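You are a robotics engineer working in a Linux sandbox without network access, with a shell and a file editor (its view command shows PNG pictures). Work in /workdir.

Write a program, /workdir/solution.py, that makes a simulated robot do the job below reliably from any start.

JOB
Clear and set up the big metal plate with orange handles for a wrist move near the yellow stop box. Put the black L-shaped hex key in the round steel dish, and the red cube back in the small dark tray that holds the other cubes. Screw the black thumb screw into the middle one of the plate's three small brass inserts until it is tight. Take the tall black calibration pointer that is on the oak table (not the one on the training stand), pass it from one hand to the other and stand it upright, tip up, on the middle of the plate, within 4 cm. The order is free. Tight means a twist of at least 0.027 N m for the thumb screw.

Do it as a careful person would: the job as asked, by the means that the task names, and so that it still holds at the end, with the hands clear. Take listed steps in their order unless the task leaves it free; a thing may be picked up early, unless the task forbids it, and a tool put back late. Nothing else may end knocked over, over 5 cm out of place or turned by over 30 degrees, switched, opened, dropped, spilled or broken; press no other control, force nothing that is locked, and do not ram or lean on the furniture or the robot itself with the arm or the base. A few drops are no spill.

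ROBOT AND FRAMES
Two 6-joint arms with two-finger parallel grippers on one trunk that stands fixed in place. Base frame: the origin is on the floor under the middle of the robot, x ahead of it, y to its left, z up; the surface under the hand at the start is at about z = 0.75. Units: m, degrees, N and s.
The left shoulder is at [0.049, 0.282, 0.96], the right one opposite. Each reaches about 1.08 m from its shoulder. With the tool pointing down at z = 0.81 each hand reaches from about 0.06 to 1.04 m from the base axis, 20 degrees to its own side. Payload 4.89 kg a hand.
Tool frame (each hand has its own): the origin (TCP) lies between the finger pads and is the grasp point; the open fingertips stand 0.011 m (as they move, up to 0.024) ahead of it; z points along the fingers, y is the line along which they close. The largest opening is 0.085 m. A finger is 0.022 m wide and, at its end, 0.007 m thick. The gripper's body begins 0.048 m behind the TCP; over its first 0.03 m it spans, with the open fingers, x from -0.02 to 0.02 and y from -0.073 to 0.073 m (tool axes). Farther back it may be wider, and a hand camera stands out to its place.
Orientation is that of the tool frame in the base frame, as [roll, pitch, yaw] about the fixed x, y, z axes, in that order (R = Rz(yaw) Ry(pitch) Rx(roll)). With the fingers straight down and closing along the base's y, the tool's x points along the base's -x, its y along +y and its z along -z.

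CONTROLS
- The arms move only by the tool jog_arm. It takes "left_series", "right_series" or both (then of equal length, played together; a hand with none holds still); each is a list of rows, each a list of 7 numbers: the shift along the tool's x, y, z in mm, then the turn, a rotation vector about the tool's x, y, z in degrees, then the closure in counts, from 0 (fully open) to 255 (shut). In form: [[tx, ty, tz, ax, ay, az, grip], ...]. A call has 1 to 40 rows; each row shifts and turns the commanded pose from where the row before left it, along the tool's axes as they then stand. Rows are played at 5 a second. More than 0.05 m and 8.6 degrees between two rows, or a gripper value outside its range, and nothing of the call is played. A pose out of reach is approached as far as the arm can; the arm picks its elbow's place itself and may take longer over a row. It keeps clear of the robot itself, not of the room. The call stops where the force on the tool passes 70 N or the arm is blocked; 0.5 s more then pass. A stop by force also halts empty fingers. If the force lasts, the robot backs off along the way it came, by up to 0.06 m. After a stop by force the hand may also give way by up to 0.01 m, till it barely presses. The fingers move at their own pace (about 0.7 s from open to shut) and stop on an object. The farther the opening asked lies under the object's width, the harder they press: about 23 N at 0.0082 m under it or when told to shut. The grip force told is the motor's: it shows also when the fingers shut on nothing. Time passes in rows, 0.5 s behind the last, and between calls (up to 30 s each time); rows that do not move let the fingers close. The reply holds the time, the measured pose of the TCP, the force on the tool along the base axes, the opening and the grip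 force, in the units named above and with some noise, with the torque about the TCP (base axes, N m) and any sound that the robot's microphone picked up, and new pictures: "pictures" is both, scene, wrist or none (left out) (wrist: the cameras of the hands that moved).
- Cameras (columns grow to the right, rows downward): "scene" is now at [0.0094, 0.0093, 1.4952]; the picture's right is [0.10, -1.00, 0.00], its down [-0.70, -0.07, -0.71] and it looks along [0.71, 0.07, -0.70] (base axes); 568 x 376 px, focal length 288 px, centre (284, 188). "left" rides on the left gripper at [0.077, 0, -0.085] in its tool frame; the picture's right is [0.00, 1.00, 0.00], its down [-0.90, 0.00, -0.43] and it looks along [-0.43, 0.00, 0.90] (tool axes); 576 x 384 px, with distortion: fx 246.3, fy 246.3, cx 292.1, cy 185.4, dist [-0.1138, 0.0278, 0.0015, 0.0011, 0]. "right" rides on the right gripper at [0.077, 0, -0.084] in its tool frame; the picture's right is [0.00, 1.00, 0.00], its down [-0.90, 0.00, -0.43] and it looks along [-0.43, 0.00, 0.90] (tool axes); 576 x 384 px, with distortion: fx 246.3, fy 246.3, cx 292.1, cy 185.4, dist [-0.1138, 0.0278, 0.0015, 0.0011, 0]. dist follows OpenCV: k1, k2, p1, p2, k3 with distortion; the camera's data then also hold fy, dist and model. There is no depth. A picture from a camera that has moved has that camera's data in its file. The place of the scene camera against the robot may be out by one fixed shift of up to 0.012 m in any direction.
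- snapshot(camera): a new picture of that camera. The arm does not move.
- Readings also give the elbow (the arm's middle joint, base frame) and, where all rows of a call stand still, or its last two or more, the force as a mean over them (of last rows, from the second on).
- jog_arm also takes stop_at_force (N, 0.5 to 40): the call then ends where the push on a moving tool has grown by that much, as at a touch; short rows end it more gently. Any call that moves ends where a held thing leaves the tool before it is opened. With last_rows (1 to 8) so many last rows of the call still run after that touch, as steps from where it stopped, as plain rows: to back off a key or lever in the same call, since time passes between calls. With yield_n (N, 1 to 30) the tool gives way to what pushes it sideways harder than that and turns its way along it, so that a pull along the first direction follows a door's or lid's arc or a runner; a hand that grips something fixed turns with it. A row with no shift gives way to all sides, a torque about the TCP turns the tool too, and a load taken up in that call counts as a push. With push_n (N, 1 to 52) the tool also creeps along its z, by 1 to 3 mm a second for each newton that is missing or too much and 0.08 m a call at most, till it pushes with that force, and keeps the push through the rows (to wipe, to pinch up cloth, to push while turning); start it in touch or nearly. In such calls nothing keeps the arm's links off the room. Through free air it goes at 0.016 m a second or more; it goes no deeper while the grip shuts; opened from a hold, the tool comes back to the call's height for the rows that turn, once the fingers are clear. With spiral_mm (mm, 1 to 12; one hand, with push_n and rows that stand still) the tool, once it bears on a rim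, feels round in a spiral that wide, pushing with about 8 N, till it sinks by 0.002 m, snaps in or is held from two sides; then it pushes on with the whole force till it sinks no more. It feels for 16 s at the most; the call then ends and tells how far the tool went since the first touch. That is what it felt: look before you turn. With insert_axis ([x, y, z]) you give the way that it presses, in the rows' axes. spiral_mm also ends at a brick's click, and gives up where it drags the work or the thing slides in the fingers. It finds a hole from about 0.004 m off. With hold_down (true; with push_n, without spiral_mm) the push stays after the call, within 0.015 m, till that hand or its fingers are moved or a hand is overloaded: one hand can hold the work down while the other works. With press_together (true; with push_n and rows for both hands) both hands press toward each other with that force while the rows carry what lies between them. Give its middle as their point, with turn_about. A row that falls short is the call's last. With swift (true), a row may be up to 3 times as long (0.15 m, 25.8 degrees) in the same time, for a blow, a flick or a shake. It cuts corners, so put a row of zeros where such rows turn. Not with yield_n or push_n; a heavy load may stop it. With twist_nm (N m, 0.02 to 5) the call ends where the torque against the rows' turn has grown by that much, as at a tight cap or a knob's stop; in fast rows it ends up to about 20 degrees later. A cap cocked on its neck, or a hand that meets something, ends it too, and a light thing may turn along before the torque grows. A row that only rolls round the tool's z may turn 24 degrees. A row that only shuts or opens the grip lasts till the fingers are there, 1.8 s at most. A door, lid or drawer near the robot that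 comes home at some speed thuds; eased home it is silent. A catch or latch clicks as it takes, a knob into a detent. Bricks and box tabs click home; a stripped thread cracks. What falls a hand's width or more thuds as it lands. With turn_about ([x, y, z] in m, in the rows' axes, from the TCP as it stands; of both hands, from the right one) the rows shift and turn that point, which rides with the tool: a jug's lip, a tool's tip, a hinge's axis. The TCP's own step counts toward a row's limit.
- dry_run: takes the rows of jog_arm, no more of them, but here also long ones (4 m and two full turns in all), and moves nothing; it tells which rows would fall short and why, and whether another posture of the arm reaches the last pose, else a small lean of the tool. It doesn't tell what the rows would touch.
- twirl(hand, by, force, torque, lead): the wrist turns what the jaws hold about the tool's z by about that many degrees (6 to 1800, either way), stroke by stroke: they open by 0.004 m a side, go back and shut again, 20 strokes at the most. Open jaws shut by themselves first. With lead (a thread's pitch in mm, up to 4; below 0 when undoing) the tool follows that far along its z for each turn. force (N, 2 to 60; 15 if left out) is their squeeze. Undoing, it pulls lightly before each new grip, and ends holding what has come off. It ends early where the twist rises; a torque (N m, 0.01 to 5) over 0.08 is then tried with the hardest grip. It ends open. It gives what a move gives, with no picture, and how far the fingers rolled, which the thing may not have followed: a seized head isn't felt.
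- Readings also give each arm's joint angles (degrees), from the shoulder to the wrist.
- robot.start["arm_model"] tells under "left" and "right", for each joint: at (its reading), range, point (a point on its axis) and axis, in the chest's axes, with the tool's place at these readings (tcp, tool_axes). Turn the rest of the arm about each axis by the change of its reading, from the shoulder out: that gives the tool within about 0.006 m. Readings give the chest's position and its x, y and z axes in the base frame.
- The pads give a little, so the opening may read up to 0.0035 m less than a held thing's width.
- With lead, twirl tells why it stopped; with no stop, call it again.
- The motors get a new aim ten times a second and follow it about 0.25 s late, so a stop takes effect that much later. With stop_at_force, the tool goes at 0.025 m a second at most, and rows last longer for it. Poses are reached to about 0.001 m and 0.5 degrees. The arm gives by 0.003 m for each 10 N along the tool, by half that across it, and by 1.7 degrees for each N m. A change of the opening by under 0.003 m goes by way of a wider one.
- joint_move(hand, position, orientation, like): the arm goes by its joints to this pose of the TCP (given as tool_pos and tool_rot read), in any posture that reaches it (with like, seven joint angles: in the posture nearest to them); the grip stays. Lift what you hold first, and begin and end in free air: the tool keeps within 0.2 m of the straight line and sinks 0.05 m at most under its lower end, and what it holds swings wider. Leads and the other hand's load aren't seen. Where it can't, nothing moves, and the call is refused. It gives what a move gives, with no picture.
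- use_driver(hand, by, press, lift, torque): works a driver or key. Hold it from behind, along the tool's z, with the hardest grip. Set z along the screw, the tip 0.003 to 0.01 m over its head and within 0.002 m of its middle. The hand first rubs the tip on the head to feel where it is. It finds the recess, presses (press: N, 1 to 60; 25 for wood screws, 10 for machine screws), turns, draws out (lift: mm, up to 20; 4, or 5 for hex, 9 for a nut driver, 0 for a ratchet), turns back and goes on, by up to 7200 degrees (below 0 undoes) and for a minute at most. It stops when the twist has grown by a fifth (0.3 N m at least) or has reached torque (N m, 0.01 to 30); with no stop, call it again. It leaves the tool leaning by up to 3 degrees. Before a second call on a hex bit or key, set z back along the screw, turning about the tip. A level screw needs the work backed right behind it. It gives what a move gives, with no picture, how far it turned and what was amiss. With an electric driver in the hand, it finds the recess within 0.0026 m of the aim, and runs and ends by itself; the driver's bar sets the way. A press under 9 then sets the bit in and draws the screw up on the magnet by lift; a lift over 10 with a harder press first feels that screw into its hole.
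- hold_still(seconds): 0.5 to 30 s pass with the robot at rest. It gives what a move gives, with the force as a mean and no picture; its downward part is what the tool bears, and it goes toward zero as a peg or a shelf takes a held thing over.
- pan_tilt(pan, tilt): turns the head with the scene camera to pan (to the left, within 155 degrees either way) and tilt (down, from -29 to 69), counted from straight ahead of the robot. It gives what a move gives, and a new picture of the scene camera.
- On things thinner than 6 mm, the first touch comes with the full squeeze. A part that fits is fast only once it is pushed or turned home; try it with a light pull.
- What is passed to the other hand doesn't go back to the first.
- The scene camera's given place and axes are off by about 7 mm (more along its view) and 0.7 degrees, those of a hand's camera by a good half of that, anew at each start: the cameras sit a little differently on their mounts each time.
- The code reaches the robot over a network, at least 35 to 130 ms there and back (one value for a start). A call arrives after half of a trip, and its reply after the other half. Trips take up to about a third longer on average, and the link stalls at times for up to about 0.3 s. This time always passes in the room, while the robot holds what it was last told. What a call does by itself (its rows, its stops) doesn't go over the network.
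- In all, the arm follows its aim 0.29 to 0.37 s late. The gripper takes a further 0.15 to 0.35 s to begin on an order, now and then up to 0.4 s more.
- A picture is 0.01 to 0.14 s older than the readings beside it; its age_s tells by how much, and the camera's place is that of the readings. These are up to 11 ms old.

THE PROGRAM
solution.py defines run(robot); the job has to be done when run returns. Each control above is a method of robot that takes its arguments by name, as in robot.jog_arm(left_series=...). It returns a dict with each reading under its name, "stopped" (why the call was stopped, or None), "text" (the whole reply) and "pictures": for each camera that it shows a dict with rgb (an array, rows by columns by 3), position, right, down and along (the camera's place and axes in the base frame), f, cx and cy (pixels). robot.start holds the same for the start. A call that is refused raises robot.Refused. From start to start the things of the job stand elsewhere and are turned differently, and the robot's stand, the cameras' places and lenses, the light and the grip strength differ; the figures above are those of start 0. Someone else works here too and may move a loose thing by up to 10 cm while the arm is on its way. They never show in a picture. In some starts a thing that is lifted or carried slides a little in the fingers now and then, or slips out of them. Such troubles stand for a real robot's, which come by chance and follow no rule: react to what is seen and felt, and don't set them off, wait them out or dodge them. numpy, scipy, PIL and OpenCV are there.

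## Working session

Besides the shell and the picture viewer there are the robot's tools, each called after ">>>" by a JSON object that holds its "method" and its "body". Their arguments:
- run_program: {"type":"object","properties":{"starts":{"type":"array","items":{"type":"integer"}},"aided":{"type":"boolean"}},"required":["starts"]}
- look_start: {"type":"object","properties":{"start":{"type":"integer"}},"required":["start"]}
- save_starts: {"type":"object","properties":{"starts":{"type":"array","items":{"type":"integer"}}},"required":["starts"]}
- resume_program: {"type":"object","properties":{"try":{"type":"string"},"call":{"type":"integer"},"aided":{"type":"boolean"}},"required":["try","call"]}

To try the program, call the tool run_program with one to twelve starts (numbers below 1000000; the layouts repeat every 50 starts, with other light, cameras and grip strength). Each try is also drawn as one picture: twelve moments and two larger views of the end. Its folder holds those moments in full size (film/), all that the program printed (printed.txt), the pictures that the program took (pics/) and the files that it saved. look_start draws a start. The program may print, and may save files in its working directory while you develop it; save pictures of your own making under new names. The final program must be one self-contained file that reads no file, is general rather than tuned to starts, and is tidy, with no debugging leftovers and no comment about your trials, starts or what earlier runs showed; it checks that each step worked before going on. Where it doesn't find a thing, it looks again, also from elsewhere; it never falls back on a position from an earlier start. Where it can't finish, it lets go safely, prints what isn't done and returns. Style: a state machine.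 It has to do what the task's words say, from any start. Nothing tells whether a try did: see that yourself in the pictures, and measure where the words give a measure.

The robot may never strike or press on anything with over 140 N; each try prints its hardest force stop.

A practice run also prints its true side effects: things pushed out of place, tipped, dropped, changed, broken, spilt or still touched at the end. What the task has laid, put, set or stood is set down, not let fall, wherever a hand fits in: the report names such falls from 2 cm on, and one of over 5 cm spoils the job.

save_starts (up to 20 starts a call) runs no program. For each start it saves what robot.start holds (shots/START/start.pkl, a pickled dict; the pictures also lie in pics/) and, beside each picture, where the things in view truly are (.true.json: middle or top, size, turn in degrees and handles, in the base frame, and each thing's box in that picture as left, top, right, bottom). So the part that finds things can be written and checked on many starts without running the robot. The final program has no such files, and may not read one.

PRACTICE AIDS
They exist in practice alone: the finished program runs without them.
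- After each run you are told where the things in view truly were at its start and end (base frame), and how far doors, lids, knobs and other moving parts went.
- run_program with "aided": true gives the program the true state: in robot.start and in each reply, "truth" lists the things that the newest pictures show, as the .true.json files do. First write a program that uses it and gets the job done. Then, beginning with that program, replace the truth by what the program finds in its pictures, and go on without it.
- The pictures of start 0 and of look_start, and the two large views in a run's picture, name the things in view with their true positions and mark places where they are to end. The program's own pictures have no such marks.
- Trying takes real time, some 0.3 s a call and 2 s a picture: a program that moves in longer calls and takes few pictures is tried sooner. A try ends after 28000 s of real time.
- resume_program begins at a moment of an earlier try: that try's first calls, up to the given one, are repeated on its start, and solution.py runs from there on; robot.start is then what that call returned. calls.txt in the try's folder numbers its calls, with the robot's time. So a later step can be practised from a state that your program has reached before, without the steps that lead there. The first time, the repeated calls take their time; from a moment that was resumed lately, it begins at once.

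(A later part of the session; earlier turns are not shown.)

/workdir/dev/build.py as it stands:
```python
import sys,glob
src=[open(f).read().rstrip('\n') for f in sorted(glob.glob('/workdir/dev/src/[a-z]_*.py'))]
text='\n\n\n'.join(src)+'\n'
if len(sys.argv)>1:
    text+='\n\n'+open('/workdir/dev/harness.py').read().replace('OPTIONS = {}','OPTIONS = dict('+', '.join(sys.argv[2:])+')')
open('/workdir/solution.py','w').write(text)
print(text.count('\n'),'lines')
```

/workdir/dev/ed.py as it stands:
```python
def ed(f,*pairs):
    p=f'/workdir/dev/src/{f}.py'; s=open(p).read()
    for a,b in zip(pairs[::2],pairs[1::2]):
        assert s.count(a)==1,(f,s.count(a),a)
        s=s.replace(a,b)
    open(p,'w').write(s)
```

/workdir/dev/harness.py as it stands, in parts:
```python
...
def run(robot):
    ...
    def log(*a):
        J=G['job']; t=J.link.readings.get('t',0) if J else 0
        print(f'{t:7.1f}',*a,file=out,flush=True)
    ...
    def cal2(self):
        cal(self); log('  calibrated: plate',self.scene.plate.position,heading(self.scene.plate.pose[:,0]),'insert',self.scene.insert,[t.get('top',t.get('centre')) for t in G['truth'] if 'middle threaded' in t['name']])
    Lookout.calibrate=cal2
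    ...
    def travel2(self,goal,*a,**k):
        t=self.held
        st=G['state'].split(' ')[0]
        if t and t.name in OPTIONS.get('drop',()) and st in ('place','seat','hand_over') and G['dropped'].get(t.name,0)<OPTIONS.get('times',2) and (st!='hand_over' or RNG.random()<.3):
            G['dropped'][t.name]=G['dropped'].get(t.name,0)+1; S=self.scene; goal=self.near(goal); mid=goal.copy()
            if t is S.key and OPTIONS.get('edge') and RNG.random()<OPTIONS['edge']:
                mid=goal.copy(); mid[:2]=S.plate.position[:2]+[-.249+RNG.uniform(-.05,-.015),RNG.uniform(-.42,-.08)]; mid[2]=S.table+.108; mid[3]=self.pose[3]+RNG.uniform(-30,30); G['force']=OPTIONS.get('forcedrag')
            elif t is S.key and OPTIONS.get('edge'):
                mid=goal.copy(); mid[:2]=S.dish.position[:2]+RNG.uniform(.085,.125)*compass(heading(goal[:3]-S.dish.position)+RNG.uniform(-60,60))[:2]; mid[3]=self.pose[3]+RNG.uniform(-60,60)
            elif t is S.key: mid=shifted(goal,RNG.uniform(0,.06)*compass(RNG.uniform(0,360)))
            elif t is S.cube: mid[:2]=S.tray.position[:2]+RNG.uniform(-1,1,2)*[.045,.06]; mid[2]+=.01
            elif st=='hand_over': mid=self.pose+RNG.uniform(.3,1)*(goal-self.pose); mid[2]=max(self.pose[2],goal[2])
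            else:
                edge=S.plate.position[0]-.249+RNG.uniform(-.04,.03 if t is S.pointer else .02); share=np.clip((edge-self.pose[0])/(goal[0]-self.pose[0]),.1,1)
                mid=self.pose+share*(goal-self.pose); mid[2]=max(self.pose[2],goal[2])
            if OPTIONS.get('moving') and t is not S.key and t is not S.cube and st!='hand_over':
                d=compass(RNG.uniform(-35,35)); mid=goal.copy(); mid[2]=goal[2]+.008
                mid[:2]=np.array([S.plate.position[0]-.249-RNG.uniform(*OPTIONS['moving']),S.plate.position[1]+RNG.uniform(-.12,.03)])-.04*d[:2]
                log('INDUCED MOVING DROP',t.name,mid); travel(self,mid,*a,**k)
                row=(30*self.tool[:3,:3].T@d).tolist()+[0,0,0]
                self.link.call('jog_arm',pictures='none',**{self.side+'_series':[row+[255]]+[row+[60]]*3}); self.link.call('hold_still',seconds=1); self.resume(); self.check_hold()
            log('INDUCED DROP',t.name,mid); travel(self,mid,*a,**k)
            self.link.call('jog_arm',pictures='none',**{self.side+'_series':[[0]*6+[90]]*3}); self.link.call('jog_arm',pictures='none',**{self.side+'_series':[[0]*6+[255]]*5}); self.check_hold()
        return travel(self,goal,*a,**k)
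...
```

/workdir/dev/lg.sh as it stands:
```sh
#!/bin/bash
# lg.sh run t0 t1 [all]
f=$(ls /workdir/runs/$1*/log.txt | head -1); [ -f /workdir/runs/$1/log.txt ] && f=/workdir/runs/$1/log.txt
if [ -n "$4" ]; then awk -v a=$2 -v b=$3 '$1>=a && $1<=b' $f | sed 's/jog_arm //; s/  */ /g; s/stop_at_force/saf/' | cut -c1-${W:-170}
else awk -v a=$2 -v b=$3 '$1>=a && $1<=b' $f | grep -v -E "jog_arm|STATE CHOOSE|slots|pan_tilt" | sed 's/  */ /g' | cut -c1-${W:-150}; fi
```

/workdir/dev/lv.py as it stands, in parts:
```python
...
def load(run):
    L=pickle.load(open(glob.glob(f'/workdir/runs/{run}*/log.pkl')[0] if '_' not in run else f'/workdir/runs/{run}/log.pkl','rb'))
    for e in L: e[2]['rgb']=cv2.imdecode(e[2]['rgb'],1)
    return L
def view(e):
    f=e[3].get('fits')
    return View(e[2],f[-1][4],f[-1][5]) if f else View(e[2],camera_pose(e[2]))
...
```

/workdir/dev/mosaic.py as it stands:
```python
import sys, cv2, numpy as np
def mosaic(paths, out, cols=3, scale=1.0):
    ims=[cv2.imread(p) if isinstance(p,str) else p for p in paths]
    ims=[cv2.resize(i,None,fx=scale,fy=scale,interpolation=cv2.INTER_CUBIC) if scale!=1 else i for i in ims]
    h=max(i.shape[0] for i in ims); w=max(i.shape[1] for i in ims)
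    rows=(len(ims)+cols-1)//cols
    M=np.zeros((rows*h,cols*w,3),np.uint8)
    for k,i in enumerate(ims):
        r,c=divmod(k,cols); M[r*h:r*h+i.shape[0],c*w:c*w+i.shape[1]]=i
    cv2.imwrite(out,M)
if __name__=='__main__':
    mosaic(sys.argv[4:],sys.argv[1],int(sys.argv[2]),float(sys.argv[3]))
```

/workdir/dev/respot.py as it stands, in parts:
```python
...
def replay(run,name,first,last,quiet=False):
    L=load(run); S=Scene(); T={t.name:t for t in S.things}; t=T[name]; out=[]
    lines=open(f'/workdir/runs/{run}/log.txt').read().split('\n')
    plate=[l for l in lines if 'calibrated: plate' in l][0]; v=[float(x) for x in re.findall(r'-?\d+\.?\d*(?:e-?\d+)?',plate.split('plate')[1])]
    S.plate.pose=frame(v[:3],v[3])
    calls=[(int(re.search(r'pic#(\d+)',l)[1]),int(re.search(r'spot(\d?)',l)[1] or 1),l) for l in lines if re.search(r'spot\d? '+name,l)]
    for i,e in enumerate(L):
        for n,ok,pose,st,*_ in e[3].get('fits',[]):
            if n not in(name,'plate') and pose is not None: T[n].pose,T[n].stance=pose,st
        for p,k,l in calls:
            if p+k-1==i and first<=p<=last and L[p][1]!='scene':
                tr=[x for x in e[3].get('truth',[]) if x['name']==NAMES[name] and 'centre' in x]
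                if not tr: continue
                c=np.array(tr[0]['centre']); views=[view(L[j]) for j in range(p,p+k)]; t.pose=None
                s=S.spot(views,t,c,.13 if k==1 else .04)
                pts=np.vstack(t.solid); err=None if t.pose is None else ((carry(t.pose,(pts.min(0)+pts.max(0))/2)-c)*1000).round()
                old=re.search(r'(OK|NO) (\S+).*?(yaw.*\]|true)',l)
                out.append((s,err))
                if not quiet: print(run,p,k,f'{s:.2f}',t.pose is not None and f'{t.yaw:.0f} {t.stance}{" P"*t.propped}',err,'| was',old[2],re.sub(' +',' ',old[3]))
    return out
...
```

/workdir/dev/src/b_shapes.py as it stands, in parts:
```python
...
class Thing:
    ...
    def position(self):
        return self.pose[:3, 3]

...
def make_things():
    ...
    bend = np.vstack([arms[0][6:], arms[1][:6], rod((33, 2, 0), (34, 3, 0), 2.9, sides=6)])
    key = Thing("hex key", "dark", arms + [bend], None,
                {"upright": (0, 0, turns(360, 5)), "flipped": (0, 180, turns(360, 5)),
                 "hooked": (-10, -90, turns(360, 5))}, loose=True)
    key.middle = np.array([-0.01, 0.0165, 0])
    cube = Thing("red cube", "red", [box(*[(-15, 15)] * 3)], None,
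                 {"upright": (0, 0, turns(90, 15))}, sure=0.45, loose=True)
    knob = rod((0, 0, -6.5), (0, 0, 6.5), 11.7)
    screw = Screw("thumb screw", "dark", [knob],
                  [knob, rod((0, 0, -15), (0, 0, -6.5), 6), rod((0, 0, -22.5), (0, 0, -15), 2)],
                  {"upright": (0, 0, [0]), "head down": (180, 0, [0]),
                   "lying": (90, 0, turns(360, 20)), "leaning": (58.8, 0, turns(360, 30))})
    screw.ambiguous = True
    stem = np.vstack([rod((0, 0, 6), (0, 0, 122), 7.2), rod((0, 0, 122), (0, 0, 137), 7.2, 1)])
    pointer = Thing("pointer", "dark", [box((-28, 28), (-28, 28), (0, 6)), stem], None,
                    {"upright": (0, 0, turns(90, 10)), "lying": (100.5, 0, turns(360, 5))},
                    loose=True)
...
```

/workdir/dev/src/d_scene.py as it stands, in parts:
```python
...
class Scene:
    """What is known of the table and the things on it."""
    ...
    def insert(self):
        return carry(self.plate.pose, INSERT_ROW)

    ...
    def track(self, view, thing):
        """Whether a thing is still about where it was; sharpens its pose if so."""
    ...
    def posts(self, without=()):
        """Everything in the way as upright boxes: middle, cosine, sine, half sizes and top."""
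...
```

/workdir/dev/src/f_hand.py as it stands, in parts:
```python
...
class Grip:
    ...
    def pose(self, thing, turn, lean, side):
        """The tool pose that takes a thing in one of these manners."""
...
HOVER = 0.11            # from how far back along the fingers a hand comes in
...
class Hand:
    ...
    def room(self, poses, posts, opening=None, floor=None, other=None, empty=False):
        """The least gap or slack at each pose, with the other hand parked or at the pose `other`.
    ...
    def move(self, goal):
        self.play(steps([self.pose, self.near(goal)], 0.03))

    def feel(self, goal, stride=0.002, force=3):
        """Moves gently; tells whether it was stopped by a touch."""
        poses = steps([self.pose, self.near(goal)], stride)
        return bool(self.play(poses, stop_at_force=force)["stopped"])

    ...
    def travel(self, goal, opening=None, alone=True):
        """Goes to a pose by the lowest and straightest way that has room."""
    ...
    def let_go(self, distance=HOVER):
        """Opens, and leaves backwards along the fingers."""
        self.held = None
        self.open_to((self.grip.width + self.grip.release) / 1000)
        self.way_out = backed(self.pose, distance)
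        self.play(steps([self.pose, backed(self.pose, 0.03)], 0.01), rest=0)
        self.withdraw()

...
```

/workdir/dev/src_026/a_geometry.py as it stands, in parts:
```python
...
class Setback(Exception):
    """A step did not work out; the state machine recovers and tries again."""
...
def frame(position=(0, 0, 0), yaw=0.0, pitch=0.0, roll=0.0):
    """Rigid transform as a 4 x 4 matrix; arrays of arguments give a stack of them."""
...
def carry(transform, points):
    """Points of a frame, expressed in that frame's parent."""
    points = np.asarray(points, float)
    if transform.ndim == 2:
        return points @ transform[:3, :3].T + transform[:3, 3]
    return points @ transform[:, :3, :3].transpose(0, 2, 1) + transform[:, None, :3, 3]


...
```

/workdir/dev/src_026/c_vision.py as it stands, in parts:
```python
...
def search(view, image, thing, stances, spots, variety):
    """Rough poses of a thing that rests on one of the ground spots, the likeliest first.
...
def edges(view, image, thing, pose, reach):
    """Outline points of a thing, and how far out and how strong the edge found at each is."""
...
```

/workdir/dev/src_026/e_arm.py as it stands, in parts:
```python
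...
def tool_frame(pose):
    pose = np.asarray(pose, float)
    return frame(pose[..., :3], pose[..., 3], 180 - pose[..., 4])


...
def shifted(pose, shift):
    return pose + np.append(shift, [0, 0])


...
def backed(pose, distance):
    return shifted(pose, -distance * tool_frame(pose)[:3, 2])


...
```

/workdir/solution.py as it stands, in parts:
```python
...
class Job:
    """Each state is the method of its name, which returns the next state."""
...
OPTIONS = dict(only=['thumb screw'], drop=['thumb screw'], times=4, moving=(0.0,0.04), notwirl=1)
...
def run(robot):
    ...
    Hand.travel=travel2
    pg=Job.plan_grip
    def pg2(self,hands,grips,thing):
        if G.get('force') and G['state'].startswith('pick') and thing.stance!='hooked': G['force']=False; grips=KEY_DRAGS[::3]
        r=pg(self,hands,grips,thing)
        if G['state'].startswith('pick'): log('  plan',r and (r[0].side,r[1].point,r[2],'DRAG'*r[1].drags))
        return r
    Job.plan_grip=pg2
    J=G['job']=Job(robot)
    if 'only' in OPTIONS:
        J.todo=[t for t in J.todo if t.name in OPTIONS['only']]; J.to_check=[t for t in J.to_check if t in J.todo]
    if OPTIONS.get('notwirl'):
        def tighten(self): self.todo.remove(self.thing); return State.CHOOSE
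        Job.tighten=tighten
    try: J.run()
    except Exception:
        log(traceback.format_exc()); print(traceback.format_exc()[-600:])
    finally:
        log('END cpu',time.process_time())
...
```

```bash
cd /workdir && sed -n '/INDUCED/,$p' runs/029_start263/log.txt | grep -E "SETBACK|INDUCED|plan|spot[23]|track|->|ERROR" | sed 's/  */ /g' | cut -c1-135 | head -70; for s in 202 208 211; do echo == $s; sed -n '/INDUCED/,$p' runs/029_start$s/log.txt | grep -E "SETBACK pick|plan|spot[23]|ERROR" | sed 's/  */ /g; s/thumb screw //' | cut -c1-100; done
```

```text
 153.7 INDUCED MOVING DROP thumb screw [ 0.5915 0.0772 0.8745 -100. 15.0001]
 164.0 SETBACK seat the thumb screw slipped out of the left hand
 177.1 spot3 thumb screw OK 1.01 at [0.5815 0.074 0.7644] yaw -176 head down err [-0.5 0. 0.4] pic#29 cpu 0.7
 177.1 plan ('left', (0, 0, 0), (260, 45, -1), '')
 182.4 track thumb screw OK 0.98 at [0.5818 0.0744 0.7644] yaw -175 head down err [-0.2 0.4 0.4] pic#32 cpu 0.0
 188.3 track thumb screw OK 0.96 at [0.5819 0.0743 0.7644] yaw -176 head down err [-0.1 0.3 0.4] pic#33 cpu 0.0
 192.7 track thumb screw OK 0.90 at [0.5817 0.0741 0.7644] yaw 178 head down err [-0.3 0.1 0.4] pic#34 cpu 0.0
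 199.7 slide_clear -> True
 218.5 lower -> 0.0005467611734679689
 233.6 spot3 thumb screw OK 1.05 at [0.5579 0.0069 0.7616] yaw -88 lying err [-0.1 -0.1 -0.4] pic#35 cpu 0.7
 233.6 plan ('right', (0, 0, 0), (180, 35, 1), '')
 244.1 track thumb screw OK 0.98 at [0.5577 0.0082 0.7616] yaw -87 lying err [-0.3 1.2 -0.4] pic#38 cpu 0.0
 247.8 track thumb screw OK 0.98 at [0.5579 0.0085 0.7616] yaw -90 lying err [-0.1 1.5 -0.4] pic#39 cpu 0.0
 252.2 track thumb screw OK 0.91 at [0.5579 0.0093 0.7616] yaw -88 lying err [-0.1 2.3 -0.4] pic#40 cpu 0.0
 257.2 slide_clear -> True
 259.9 INDUCED MOVING DROP thumb screw [ 0.5811 0.1052 0.8681 -60. -55.1 ]
 273.7 SETBACK seat the thumb screw slipped out of the right hand
 327.0 spot3 thumb screw OK 1.00 at [0.6138 0.3228 0.7591] yaw 58 leaning err [-0.2 -1.2 0.1] pic#49 cpu 0.7
 327.0 plan ('left', (0, 0, -4), (138, 0, 1), '')
 342.3 track thumb screw OK 0.99 at [0.614 0.3226 0.7591] yaw 58 leaning err [-0. -1.4 0.1] pic#52 cpu 0.0
 347.2 track thumb screw OK 0.49 at [0.6132 0.3226 0.7591] yaw 58 leaning err [-0.8 -1.4 0.1] pic#53 cpu 0.0
 351.6 track thumb screw NO 0.00 at [0.6132 0.3226 0.7591] yaw 58 leaning err [-0.8 -1.4 0.1] pic#54 cpu 0.0
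 351.6 SETBACK pick the thumb screw is no longer where it was
 365.1 spot3 thumb screw OK 0.74 at [0.6157 0.3221 0.7591] yaw 77 leaning err [ 1.7 -1.9 0.1] pic#55 cpu 0.4
 365.1 plan ('left', (0, 0, -4), (120, 0, 1), '')
 375.8 track thumb screw OK 0.98 at [0.6142 0.3224 0.7591] yaw 63 leaning err [ 0.2 -1.6 0.1] pic#58 cpu 0.0
 376.9 SETBACK pick the left hand fell short: out of reach
 389.6 spot3 thumb screw OK 0.88 at [0.6136 0.323 0.7591] yaw 56 leaning err [-0.4 -1. 0.1] pic#59 cpu 0.5
 389.6 plan ('left', (0, 0, -4), (138, 0, 1), '')
 400.1 track thumb screw OK 0.98 at [0.6137 0.3225 0.7591] yaw 57 leaning err [-0.3 -1.5 0.1] pic#62 cpu 0.0
 406.1 track thumb screw OK 0.56 at [0.6135 0.3225 0.7591] yaw 60 leaning err [-0.5 -1.5 0.1] pic#63 cpu 0.0
 410.5 track thumb screw NO 0.00 at [0.6135 0.3225 0.7591] yaw 60 leaning err [-0.5 -1.5 0.1] pic#64 cpu 0.0
 410.5 SETBACK pick the thumb screw is no longer where it was
 423.9 spot3 thumb screw OK 0.74 at [0.6154 0.3219 0.7591] yaw 75 leaning err [ 1.4 -2.1 0.1] pic#65 cpu 0.5
 423.9 plan ('left', (0, 0, -4), (120, 0, 1), '')
 435.0 track thumb screw OK 0.98 at [0.6143 0.3225 0.7591] yaw 63 leaning err [ 0.3 -1.5 0.1] pic#68 cpu 0.0
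 436.2 SETBACK pick the left hand fell short: out of reach
 449.0 spot3 thumb screw OK 0.88 at [0.6137 0.3229 0.7591] yaw 56 leaning err [-0.3 -1.1 0.1] pic#69 cpu 0.5
 449.0 plan None
 449.0 SETBACK pick no room to take the thumb screw
 465.4 spot3 thumb screw OK 0.86 at [0.6139 0.3228 0.7591] yaw 57 leaning err [-0.1 -1.2 0.1] pic#72 cpu 0.6
 465.4 plan ('left', (0, 0, -4), (138, 0, 1), '')
 477.3 track thumb screw OK 0.98 at [0.6138 0.3225 0.7591] yaw 58 leaning err [-0.2 -1.5 0.1] pic#75 cpu 0.0
 482.1 track thumb screw OK 0.62 at [0.6138 0.3225 0.7591] yaw 59 leaning err [-0.2 -1.5 0.1] pic#76 cpu 0.0
 486.5 track thumb screw NO 0.00 at [0.6138 0.3225 0.7591] yaw 59 leaning err [-0.2 -1.5 0.1] pic#77 cpu 0.0
 486.5 SETBACK pick the thumb screw is no longer where it was
 501.2 spot3 thumb screw OK 0.88 at [0.6139 0.3226 0.7591] yaw 60 leaning err [-0.1 -1.4 0.1] pic#78 cpu 0.4
 501.2 plan ('left', (0, 0, -4), (138, 0, 1), '')
 512.8 track thumb screw OK 0.99 at [0.6141 0.3226 0.7591] yaw 59 leaning err [ 0.1 -1.4 0.1] pic#81 cpu 0.0
 518.8 track thumb screw OK 0.56 at [0.6134 0.3225 0.7591] yaw 59 leaning err [-0.6 -1.5 0.1] pic#82 cpu 0.0
 523.1 track thumb screw NO 0.00 at [0.6134 0.3225 0.7591] yaw 59 leaning err [-0.6 -1.5 0.1] pic#83 cpu 0.0
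 523.1 SETBACK pick the thumb screw is no longer where it was
 536.5 spot3 thumb screw OK 0.87 at [0.6143 0.3225 0.7591] yaw 63 leaning err [ 0.3 -1.5 0.1] pic#84 cpu 0.4
 536.5 plan ('left', (0, 0, -4), (132, 0, 1), '')
 548.7 track thumb screw OK 0.99 at [0.6139 0.3225 0.7591] yaw 59 leaning err [-0.1 -1.5 0.1] pic#87 cpu 0.0
 553.5 track thumb screw OK 0.49 at [0.6139 0.3226 0.7591] yaw 59 leaning err [-0.1 -1.4 0.1] pic#88 cpu 0.0
 557.9 track thumb screw NO 0.00 at [0.6139 0.3226 0.7591] yaw 59 leaning err [-0.1 -1.4 0.1] pic#89 cpu 0.0
 557.9 SETBACK pick the thumb screw is no longer where it was
 572.7 spot3 thumb screw OK 0.84 at [0.6142 0.3225 0.7591] yaw 63 leaning err [ 0.2 -1.5 0.1] pic#90 cpu 0.4
== 202
 180.6 spot3 OK 0.93 at [0.6986 0.0368 0.7617] yaw -172 lying err [ 0.6 -0.2 -0.3] pic#30 cpu 0.7
 180.6 plan ('left', (0, 0, 0), (180, 20, 1), '')
 230.2 spot3 OK 1.01 at [0.6215 0.0034 0.7617] yaw -133 lying err [ 0.5 0.4 -0.3] pic#36 cpu 0.7
 230.2 plan ('left', (0, 0, 0), (180, 35, 1), '')
 280.3 spot3 OK 1.03 at [0.6609 0.2098 0.7617] yaw -72 lying err [-0.1 0.8 -0.3] pic#43 cpu 0.5
 280.3 plan ('left', (0, 0, 0), (180, 35, -1), '')
 341.8 spot3 OK 0.96 at [ 0.5882 -0.0293 0.7593] yaw 7 leaning err [ 0.2 -0.3 0.3] pic#51 cpu 0.7
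 341.8 plan ('right', (0, 0, 0), (180, 30, -1), '')
 398.2 spot3 OK 0.99 at [ 0.6584 -0.0925 0.7593] yaw 40 leaning err [-0.6 -0.5 0.3] pic#58 cpu 0.5
 398.2 plan ('right', (0, 0, 0), (0, 20, 1), '')
 443.8 spot3 OK 0.99 at [ 0.6104 -0.0051 0.7593] yaw 46 leaning err [-0.6 -0.1 0.3] pic#64 cpu 0.7
 443.8 plan ('right', (0, 0, 0), (180, 30, -1), '')
== 208
 176.7 spot3 OK 0.92 at [ 0.5958 -0.0323 0.7643] yaw -178 head down err [-0.2 -0.3 0.3] pic#30 cpu 0
 176.7 plan ('right', (0, 0, 0), (174, 14, -1), '')
 242.2 spot3 OK 0.92 at [ 0.7277 -0.0008 0.7963] yaw -178 head down err [0.7 0.2 0.3] pic#36 cpu 0.5
 242.2 plan ('right', (0, 0, 0), (280, 45, -1), '')
 296.5 spot3 OK 1.00 at [0.7221 0.0073 0.7935] yaw -46 lying err [ 0.1 0.3 -0.5] pic#42 cpu 0.5
 296.5 plan ('right', (0, 0, 0), (180, 35, -1), '')
 341.1 spot3 OK 0.98 at [0.7142 0.0101 0.7935] yaw -194 lying err [ 0.2 -0.9 -0.5] pic#48 cpu 0.7
 341.1 plan ('left', (0, 0, 0), (180, 35, 1), '')
 388.0 spot3 OK 0.96 at [0.7175 0.035 0.7935] yaw 21 lying err [-0.5 0. -0.5] pic#55 cpu 0.5
 388.0 plan ('left', (0, 0, 0), (0, 0, 1), '')
 434.8 spot3 OK 0.97 at [ 0.7214 -0.0067 0.7935] yaw 46 lying err [-0.6 -0.7 -0.5] pic#61 cpu 0.5
 434.8 plan ('left', (0, 0, 0), (180, 35, -1), '')
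 482.7 spot3 OK 1.00 at [0.7301 0.0243 0.7935] yaw -213 lying err [ 0.1 0.3 -0.5] pic#68 cpu 0.6
 482.7 plan ('left', (0, 0, 0), (180, 35, 1), '')
 496.3 SETBACK pick the fingers met something on the way to the thumb screw
 507.6 spot3 OK 1.03 at [0.73 0.0241 0.7935] yaw -213 lying err [-0. 0.1 -0.5] pic#73 cpu 0.4
 507.6 plan ('left', (0, 0, 0), (180, 45, 1), '')
== 211
 180.6 spot3 OK 0.97 at [ 0.5703 -0.0705 0.7616] yaw -177 lying err [ 0.3 0.5 -0.4] pic#29 cpu 0.6
 180.6 plan ('right', (0, 0, 0), (180, 0, 1), '')
 233.8 spot3 OK 1.04 at [0.5246 0.0956 0.7616] yaw -179 lying err [ 0.6 -0.4 -0.4] pic#35 cpu 0.7
 233.8 plan ('left', (0, 0, 0), (180, 35, 1), '')
 290.9 spot3 OK 0.95 at [ 0.6505 -0.1232 0.7911] yaw 51 leaning err [-0.5 -1.2 0.1] pic#42 cpu 0.6
 290.9 plan ('right', (0, 0, 0), (180, 30, -1), '')
 365.7 spot3 OK 0.95 at [ 0.5023 -0.0695 0.7616] yaw -112 lying err [ 0.3 0.5 -0.4] pic#52 cpu 0.7
 365.7 plan ('right', (0, 0, 0), (180, 35, 1), '')
 418.0 spot3 OK 0.96 at [0.5796 0.0302 0.7616] yaw -71 lying err [-0.4 0.2 -0.4] pic#59 cpu 0.4
 418.0 plan ('right', (0, 0, -4), (66, 14, 1), '')
 470.5 spot3 OK 0.95 at [ 0.7151 -0.0495 0.7936] yaw -60 lying err [-0.9 0.5 -0.4] pic#65 cpu 0.5
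 470.5 plan ('right', (0, 0, 0), (180, 35, -1), '')
```

```bash
cd /workdir && W=200 dev/lg.sh 029_start263 365 379 all; python3 dev/lv.py 029_start263 3 0.7 52 53 54; grep -n "376.9" runs/029_start263/calls.txt | cut -c1-300
```

```text
 365.1 l 1 [ 0.517 0.377 0.9508 -145.3997 -0.2 ] w 0.0851 F [-0.1, -0.1, 0.0] pic#57 
 365.1 spot3 thumb screw OK 0.74 at [0.6157 0.3221 0.7591] yaw 77 leaning err [ 1.7 -1.9 0.1] pic#55 cpu 0.4
 365.1 STATE PICK thumb screw
 365.1 plan ('left', (0, 0, -4), (120, 0, 1), '')
 374.8 l 14 [ 0.6225 0.3288 0.8872 -162.9 -0. ] w 0.0467 F [0.1, 0.0, -0.1] 
 375.8 l 1 [ 0.6224 0.3286 0.8873 -162.8998 -0.1 ] w 0.0467 F [0.0, -0.2, 0.6] pic#58 
 375.8 track thumb screw OK 0.98 at [0.6142 0.3224 0.7591] yaw 63 leaning err [ 0.2 -1.6 0.1] pic#58 cpu 0.0
 376.9 l 4 [ 0.625 0.3266 0.847 -171.3003 0.1 ] w 0.0467 F [-0.3, -0.4, 0.5] 
 376.9 SETBACK pick the left hand fell short: out of reach
 376.9 STATE RECOVER thumb screw
 378.3 l 3 [ 0.623 0.3257 0.8861 -162.6998 -0.1 ] w 0.0467 F [-0.3, 0.2, 0.6] 
 378.3 STATE FIND thumb screw
173:173 376.9 s jog_arm
```

View /workdir/dev/m.png

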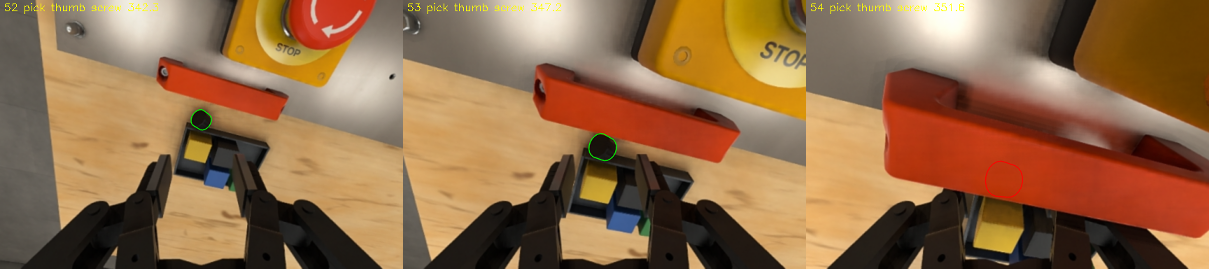

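```bash
cd /workdir/dev && python3 - <<'EOF'
from ed import ed
ed('d_scene',
'''        """Whether a thing is still about where it was; sharpens its pose if so."""
        sights = self.sights([view], thing, thing.pose)
''',
'''        """Whether a thing is still about where it was, as far as it shows; sharpens its pose."""
        sights = self.sights([view], thing, thing.pose)
        *_, shown = edges(*sights[0], thing, thing.pose, 3)
        if shown < 0.25:
            return True
''')
ed('g_job',
'''        hand, grip, manner = plan
        self.hand = hand

        def watched():
            if not grip.drags and not self.scene.track(hand.view(), thing):
                raise Setback(f"the {thing.name} is no longer where it was")
            if fixed:
                thing.pose = planned
            return grip.pose(thing, *manner)

        hand.travel(backed(grip.pose(thing, *manner), HOVER), (grip.width + grip.spare) / 1000)
''',
'''        hand, grip, (turn, *manner) = plan
        self.hand, yaw = hand, thing.yaw

        def aim():
            return grip.pose(thing, turn + grip.from_any_side * (yaw - thing.yaw), *manner)

        def watched():
            if not grip.drags and not self.scene.track(hand.view(), thing):
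                raise Setback(f"the {thing.name} is no longer where it was")
            if fixed:
                thing.pose = planned
            return aim()

        hand.travel(backed(aim(), HOVER), (grip.width + grip.spare) / 1000)
''')
ed('f_hand',
'''    def manners(self):
''',
'''    @property
    def from_any_side(self):
        return len(self.headings) > 4

    def manners(self):
''')
EOF
cd .. && grep -n "def edges" -A18 dev/src/c_vision.py | head -3; python3 - <<'EOF'
import sys; sys.path.insert(0,'/workdir/dev')
import os; os.chdir('/workdir/dev')
from lv import *
import re
# how often would "hidden" apply in earlier runs?
import collections
R=collections.Counter()
for run in sorted(glob.glob('/workdir/runs/02[89]_*')):
    L=load(os.path.basename(run)); S=Scene(); T={t.name:t for t in S.things}
    lines=open(run+'/log.txt').read().split('\n')
    plate=[l for l in lines if 'calibrated: plate' in l][0]; v=[float(x) for x in re.findall(r'-?\d+\.?\d*(?:e-?\d+)?',plate.split('plate')[1])]
    S.plate.pose=frame(v[:3],v[3]); tr={int(re.search(r'pic#(\d+)',l)[1]) for l in lines if ' track ' in l}
    for i,e in enumerate(L):
        for n,ok,pose,st,*_ in e[3].get('fits',[]):
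            if n!='plate' and pose is not None:
                T[n].pose,T[n].stance=pose,st
                if i in tr:
                    sh=edges(*S.sights([view(e)],T[n],pose)[0],T[n],pose,3)[-1]; R[n,round(np.floor(sh*4)/4,2),bool(ok)]+=1
print(sorted(R.items()))
EOF
```

```text
106:def edges(view, image, thing, pose, reach):
107-    """Outline points of a thing, and how far out and how strong the edge found at each is."""
108-    parts = [carry(pose, part) for part in thing.seen]
[(('dish', np.float64(0.5), True), 8), (('hex key', np.float64(1.0), False), 1), (('hex key', np.float64(1.0), True), 13), (('pointer', np.float64(0.5), True), 5), (('pointer', np.float64(0.75), True), 8), (('pointer', np.float64(1.0), True), 5), (('red cube', np.float64(1.0), False), 1), (('red cube', np.float64(1.0), True), 16), (('thumb screw', np.float64(0.0), False), 5), (('thumb screw', np.float64(0.0), True), 4), (('thumb screw', np.float64(0.25), True), 1), (('thumb screw', np.float64(0.5), True), 8), (('thumb screw', np.float64(0.75), True), 3), (('thumb screw', np.float64(1.0), True), 97), (('tray', np.float64(0.5), True), 2), (('tray', np.float64(0.75), True), 6)]
```

```bash
cd /workdir && python3 dev/build.py dev "only=['thumb screw','pointer']" "drop=['thumb screw','pointer']" times=3 "moving=(0.015,0.05)" notwirl=1 && python3 - <<'EOF'
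s=open('/workdir/solution.py').read()
s=s.replace("    J=G['job']=Job(robot)\n","    J=G['job']=Job(robot)\n    if abs(robot.start['left_tool_pos'][0]-X263)<2e-4: OPTIONS.update(only=['thumb screw'],moving=(0.0,0.04),times=4)\n")
import pickle,re
l=open('/workdir/runs/029_start263/log.pkl','rb'); 
print(open('/workdir/runs/029_start263/log.txt').read()[:400])
EOF
```

```text
1938 lines
    0.0 STATE SURVEY plate
    2.9     jog_arm l 10  [ 0.3814  0.5197  1.0998  0.     -0.    ] w 0.0852 F [-0.1, -0.2, -0.3]   
    5.6     jog_arm r 10  [ 0.3783 -0.5188  1.1016  0.     -0.    ] w 0.0852 F [-0.6, 0.6, -0.4]   
    6.8     pan_tilt r 0 {'pan': 0, 'tilt': 50} [ 0.3784 -0.5188  1.1016  0.     -0.    ] w 0.0852 F [0.4, 0.0, 0.3]  pic#0 
    6.8   spot plate OK 0.73 at [0.9289 0.0959 
```

>>> {"method": "run_program", "body": {"starts": [203,206,214,219], "aided": true}}

```text
start 203: the program ran to its end; ended at 690 s after 353 calls; force stops 0; side effects: none; picture: runs/030_start203/film.png
truly, at the start (base frame, m): hex key middle [0.87, -0.13, 0.784], turned -90.0 degrees; parts dish top [0.495, -0.263, 0.764], turned -34.0 degrees; red practice cube middle [0.85, 0.04, 0.797], turned -90.0 degrees; cube tray top [0.562, 0.235, 0.752], turned -90.0 degrees; calibration pointer middle [0.355, -0.032, 0.818], turned -40.0 degrees; fixture plate middle [0.907, 0.04, 0.785], turned -90.0 degrees; yellow box stop release knob middle [0.735, 0.247, 0.874], turned to -0.0 degrees (shut 0.0, open 40.0); green practice cube middle [0.543, 0.197, 0.768], turned -88.0 degrees; blue practice cube middle [0.543, 0.235, 0.768], turned -90.0 degrees; black practice cube middle [0.581, 0.235, 0.768], turned -89.0 degrees; yellow practice cube middle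 [0.581, 0.273, 0.768], turned -91.0 degrees; cube tray middle [0.562, 0.235, 0.758], turned -90.0 degrees; thumb screw middle [0.45, 0.07, 0.764], turned -90.0 degrees; yellow stop box middle [0.735, 0.254, 0.823], turned -90.0 degrees; steel parts dish middle [0.495, -0.263, 0.771], turned -34.0 degrees
truly, at the end (base frame, m): hex key middle [0.87, -0.13, 0.784], turned -90.0 degrees; parts dish top [0.495, -0.263, 0.764], turned -34.0 degrees; red practice cube middle [0.85, 0.04, 0.797], turned -90.0 degrees; cube tray top [0.562, 0.235, 0.752], turned -90.0 degrees; middle threaded brass insert middle [0.729, -0.023, 0.778], turned -90.0 degrees; calibration pointer middle [0.906, 0.039, 0.85], turned 0.0 degrees; fixture plate middle [0.907, 0.04, 0.785], turned -90.0 degrees; turntable power switch middle [0.352, -0.8, 0.823], turned to 0.0 degrees (shut 0.0, open 60.0); turntable mode switch middle [0.352, -0.855, 0.823], turned to 0.0 degrees (shut 0.0, open 60.0); steel parts dish middle [0.495, -0.263, 0.771], turned -34.0 degrees
truly, parts that move: yellow box stop release knob turns from 0 (shut) to 40 (open) degrees: -0 at the start, -0 to -0 on the way, -0 at the end; turntable power switch turns from 0 (shut) to 60 (open) degrees: 0 at the start, 0 to 0 on the way, 0 at the end; yellow box stop button slides from 0 (shut) to 5 (open) mm: -0 at the start, -0 to -0 on the way, -0 at the end; mouse wheel turns from 0 (shut) to 360 (open) degrees: -0 at the start, -0 to -0 on the way, -0 at the end; turntable mode switch turns from 0 (shut) to 60 (open) degrees: 0 at the start, 0 to 0 on the way, 0 at the end
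PLACE: the pointer slipped out of the left hand
PLACE: the pointer slipped out of the left hand
SEAT: the thumb screw slipped out of the left hand
SEAT: the thumb screw slipped out of the left hand
SEAT: the thumb screw slipped out of the left hand
All done.

start 206: the program ran to its end; ended at 666 s after 334 calls; force stops 0; side effects: none; picture: runs/030_start206/film.png
truly, at the start (base frame, m): hex key middle [0.92, -0.18, 0.784], turned -90.0 degrees; parts dish top [0.403, -0.347, 0.764], turned 61.0 degrees; red practice cube middle [0.9, -0.01, 0.797], turned -90.0 degrees; cube tray top [0.612, 0.185, 0.752], turned -90.0 degrees; calibration pointer middle [0.397, 0.02, 0.818], turned -125.0 degrees; fixture plate middle [0.957, -0.01, 0.785], turned -90.0 degrees; yellow box stop release knob middle [0.785, 0.196, 0.874], turned to -0.0 degrees (shut 0.0, open 40.0); green practice cube middle [0.593, 0.147, 0.768], turned -88.0 degrees; blue practice cube middle [0.593, 0.185, 0.768], turned -90.0 degrees; black practice cube middle [0.631, 0.185, 0.768], turned -89.0 degrees; thumb screw middle [0.5, 0.02, 0.764], turned -90.0 degrees; yellow practice cube middle [0.631, 0.223, 0.768], turned -91.0 degrees; cube tray middle [0.612, 0.185, 0.758], turned -90.0 degrees; yellow stop box middle [0.785, 0.204, 0.823], turned -90.0 degrees; steel parts dish middle [0.403, -0.347, 0.771], turned 61.0 degrees
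truly, at the end (base frame, m): hex key middle [0.92, -0.18, 0.784], turned -90.0 degrees; parts dish top [0.403, -0.347, 0.764], turned 61.0 degrees; red practice cube middle [0.9, -0.01, 0.797], turned -90.0 degrees; cube tray top [0.612, 0.185, 0.752], turned -90.0 degrees; calibration pointer middle [0.956, -0.011, 0.85], turned 1.0 degrees; fixture plate middle [0.957, -0.01, 0.785], turned -90.0 degrees; steel parts dish middle [0.403, -0.347, 0.771], turned 61.0 degrees; turntable power switch middle [0.402, -0.85, 0.823], turned to 0.0 degrees (shut 0.0, open 60.0)
truly, parts that move: yellow box stop release knob turns from 0 (shut) to 40 (open) degrees: -0 at the start, -0 to -0 on the way, -0 at the end; yellow box stop button slides from 0 (shut) to 5 (open) mm: -0 at the start, -0 to -0 on the way, -0 at the end; mouse wheel turns from 0 (shut) to 360 (open) degrees: -0 at the start, -0 to -0 on the way, -0 at the end; turntable power switch turns from 0 (shut) to 60 (open) degrees: 0 at the start, 0 to 0 on the way, 0 at the end
PLACE: the pointer slipped out of the right hand
PLACE: the pointer slipped out of the right hand
SEAT: the thumb screw slipped out of the right hand
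SEAT: the thumb screw slipped out of the right hand
SEAT: the thumb screw slipped out of the right hand
All done.

start 214: the program ran to its end; ended at 928 s after 473 calls; force stops 0; side effects: none; picture: runs/030_start214/film.png
truly, at the start (base frame, m): hex key middle [0.87, -0.08, 0.784], turned -90.0 degrees; parts dish top [0.37, -0.184, 0.764], turned -38.0 degrees; red practice cube middle [0.85, 0.09, 0.797], turned -90.0 degrees; cube tray top [0.562, 0.285, 0.752], turned -90.0 degrees; middle threaded brass insert middle [0.729, 0.027, 0.778], turned -90.0 degrees; calibration pointer middle [0.372, 0.085, 0.818], turned 55.0 degrees; fixture plate middle [0.907, 0.09, 0.785], turned -90.0 degrees; yellow box stop release knob middle [0.735, 0.297, 0.874], turned to -0.0 degrees (shut 0.0, open 40.0); green practice cube middle [0.543, 0.247, 0.768], turned -88.0 degrees; blue practice cube middle [0.543, 0.285, 0.768], turned -90.0 degrees; black practice cube middle [0.581, 0.285, 0.768], turned -89.0 degrees; yellow stop box middle [0.735, 0.304, 0.823], turned -90.0 degrees; yellow practice cube middle [0.581, 0.323, 0.768], turned -91.0 degrees; cube tray middle [0.562, 0.285, 0.758], turned -90.0 degrees; thumb screw middle [0.45, 0.12, 0.764], turned -90.0 degrees; steel parts dish middle [0.37, -0.184, 0.771], turned -38.0 degrees
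truly, at the end (base frame, m): hex key middle [0.87, -0.08, 0.784], turned -90.0 degrees; parts dish top [0.37, -0.184, 0.764], turned -38.0 degrees; red practice cube middle [0.85, 0.09, 0.797], turned -90.0 degrees; cube tray top [0.562, 0.285, 0.752], turned -90.0 degrees; middle threaded brass insert middle [0.729, 0.027, 0.778], turned -90.0 degrees; calibration pointer middle [0.907, 0.09, 0.85], turned -11.0 degrees; fixture plate middle [0.907, 0.09, 0.785], turned -90.0 degrees; turntable power switch middle [0.352, -0.75, 0.823], turned to 0.0 degrees (shut 0.0, open 60.0); turntable mode switch middle [0.352, -0.805, 0.823], turned to 0.0 degrees (shut 0.0, open 60.0); yellow practice cube middle [0.581, 0.323, 0.768], turned -91.0 degrees; blue practice cube middle [0.543, 0.285, 0.768], turned -90.0 degrees; turntable speed switch middle [0.352, -0.86, 0.823], turned to 0.0 degrees (shut 0.0, open 60.0)
truly, parts that move: yellow box stop release knob turns from 0 (shut) to 40 (open) degrees: -0 at the start, -0 to -0 on the way, -0 at the end; turntable power switch turns from 0 (shut) to 60 (open) degrees: 0 at the start, 0 to 0 on the way, 0 at the end; yellow box stop button slides from 0 (shut) to 5 (open) mm: -0 at the start, -0 to -0 on the way, -0 at the end; laptop lid turns from 0 (shut) to 113 (open) degrees: 113.1 at the start, 113.1 to 113.1 on the way, 113.1 at the end; laptop space key slides from 0 (shut) to 1 (open) mm: -0 at the start, -0 to -0 on the way, -0 at the end; mouse wheel turns from 0 (shut) to 360 (open) degrees: -0 at the start, -0 to -0 on the way, -0 at the end; laptop enter key slides from 0 (shut) to 1 (open) mm: -0 at the start, -0 to -0 on the way, -0 at the end; laptop power key slides from 0 (shut) to 1 (open) mm: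 -0 at the start, -0 to -0 on the way, -0 at the end
PLACE: the pointer slipped out of the right hand
PLACE: the pointer slipped out of the right hand
PLACE: the pointer slipped out of the right hand
SEAT: the thumb screw slipped out of the left hand
SEAT: the thumb screw slipped out of the left hand
SEAT: the thumb screw slipped out of the left hand
All done.

start 219: the program ran to its end; ended at 767 s after 400 calls; force stops 0; side effects: none; picture: runs/030_start219/film.png
truly, at the start (base frame, m): hex key middle [0.92, -0.13, 0.784], turned -90.0 degrees; parts dish top [0.511, -0.373, 0.764], turned 118.0 degrees; red practice cube middle [0.9, 0.04, 0.797], turned -90.0 degrees; cube tray top [0.612, 0.235, 0.752], turned -90.0 degrees; calibration pointer middle [0.41, -0.193, 0.818], turned 31.0 degrees; fixture plate middle [0.957, 0.04, 0.785], turned -90.0 degrees; blue practice cube middle [0.593, 0.235, 0.768], turned -90.0 degrees; green practice cube middle [0.593, 0.197, 0.768], turned -88.0 degrees; black practice cube middle [0.631, 0.235, 0.768], turned -89.0 degrees; yellow practice cube middle [0.631, 0.273, 0.768], turned -91.0 degrees; yellow box stop release knob middle [0.785, 0.247, 0.874], turned to -0.0 degrees (shut 0.0, open 40.0); steel parts dish middle [0.511, -0.373, 0.771], turned 118.0 degrees; cube tray middle [0.612, 0.235, 0.758], turned -90.0 degrees; thumb screw middle [0.5, 0.07, 0.764], turned -90.0 degrees; yellow stop box middle [0.785, 0.254, 0.823], turned -90.0 degrees
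truly, at the end (base frame, m): hex key middle [0.92, -0.13, 0.784], turned -90.0 degrees; parts dish top [0.511, -0.373, 0.764], turned 118.0 degrees; red practice cube middle [0.9, 0.04, 0.797], turned -90.0 degrees; cube tray top [0.612, 0.235, 0.752], turned -90.0 degrees; calibration pointer middle [0.957, 0.038, 0.85], turned -80.0 degrees; fixture plate middle [0.957, 0.04, 0.785], turned -90.0 degrees; steel parts dish middle [0.511, -0.373, 0.771], turned 118.0 degrees; turntable power switch middle [0.402, -0.8, 0.823], turned to 0.0 degrees (shut 0.0, open 60.0); turntable mode switch middle [0.402, -0.855, 0.823], turned to 0.0 degrees (shut 0.0, open 60.0)
truly, parts that move: yellow box stop release knob turns from 0 (shut) to 40 (open) degrees: -0 at the start, -0 to -0 on the way, -0 at the end; turntable power switch turns from 0 (shut) to 60 (open) degrees: 0 at the start, 0 to 0 on the way, 0 at the end; turntable mode switch turns from 0 (shut) to 60 (open) degrees: 0 at the start, 0 to 0 on the way, 0 at the end; yellow box stop button slides from 0 (shut) to 5 (open) mm: -0 at the start, -0 to -0 on the way, -0 at the end; mouse wheel turns from 0 (shut) to 360 (open) degrees: -0 at the start, -0 to -0 on the way, -0 at the end; laptop lid turns from 0 (shut) to 113 (open) degrees: 113.1 at the start, 113.1 to 113.1 on the way, 113.1 at the end; laptop space key slides from 0 (shut) to 1 (open) mm: -0 at the start, -0 to -0 on the way, -0 at the end; laptop enter key slides from 0 (shut) to 1 (open) mm: -0 at the start, -0 to -0 on the way, -0 at the end
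PLACE: the pointer slipped out of the left hand
PLACE: the pointer slipped out of the left hand
SEAT: the thumb screw slipped out of the left hand
SEAT: the thumb screw slipped out of the left hand
SEAT: the thumb screw slipped out of the left hand
All done.
```

```bash
cd /workdir/dev && python3 - <<'EOF'
s=open('harness.py').read()
old="""            if OPTIONS.get('moving') and"""
new="""            if OPTIONS.get('lay') and t is S.screw:
                for _ in range(400):
                    mid=np.array([0,0,0,RNG.uniform(-180,180),self.carrying_lean+RNG.choice([-1,1])*RNG.uniform(40,75)]); placed=tool_frame(mid)@self.hold; pts=carry(placed,np.vstack(t.solid)); low=pts[:,2].min()
                    front=pts[pts[:,2]-low>.018,0].max()
                    mid[:3]=[S.plate.position[0]-.249-RNG.uniform(.002,.005)-front,S.plate.position[1]+RNG.uniform(-.2,.05)-placed[1,3],S.table+.002-low]
                    way=[shifted(mid,[-.04,0,.06]),shifted(mid,[-.04,0,0]),mid,backed(mid,.05),backed(mid,.1)]
                    if self.room(way,S.posts([t]),.04,empty=True).min()>.001: break
                else: log('NO LAY'); return travel(self,goal,*a,**k)
                log('INDUCED LAY',t.name,mid); travel(self,way[0]); self.move(way[1]); self.feel(mid,.004,5); self.let_go(); self.goal=None; raise Setback('laid')
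            if OPTIONS.get('moving') and"""
assert old in s
open('harness.py','w').write(s.replace(old,new))
EOF
cd .. && python3 dev/build.py dev "only=['thumb screw']" "drop=['thumb screw']" times=4 lay=1 notwirl=1
```

```text
1947 lines
```

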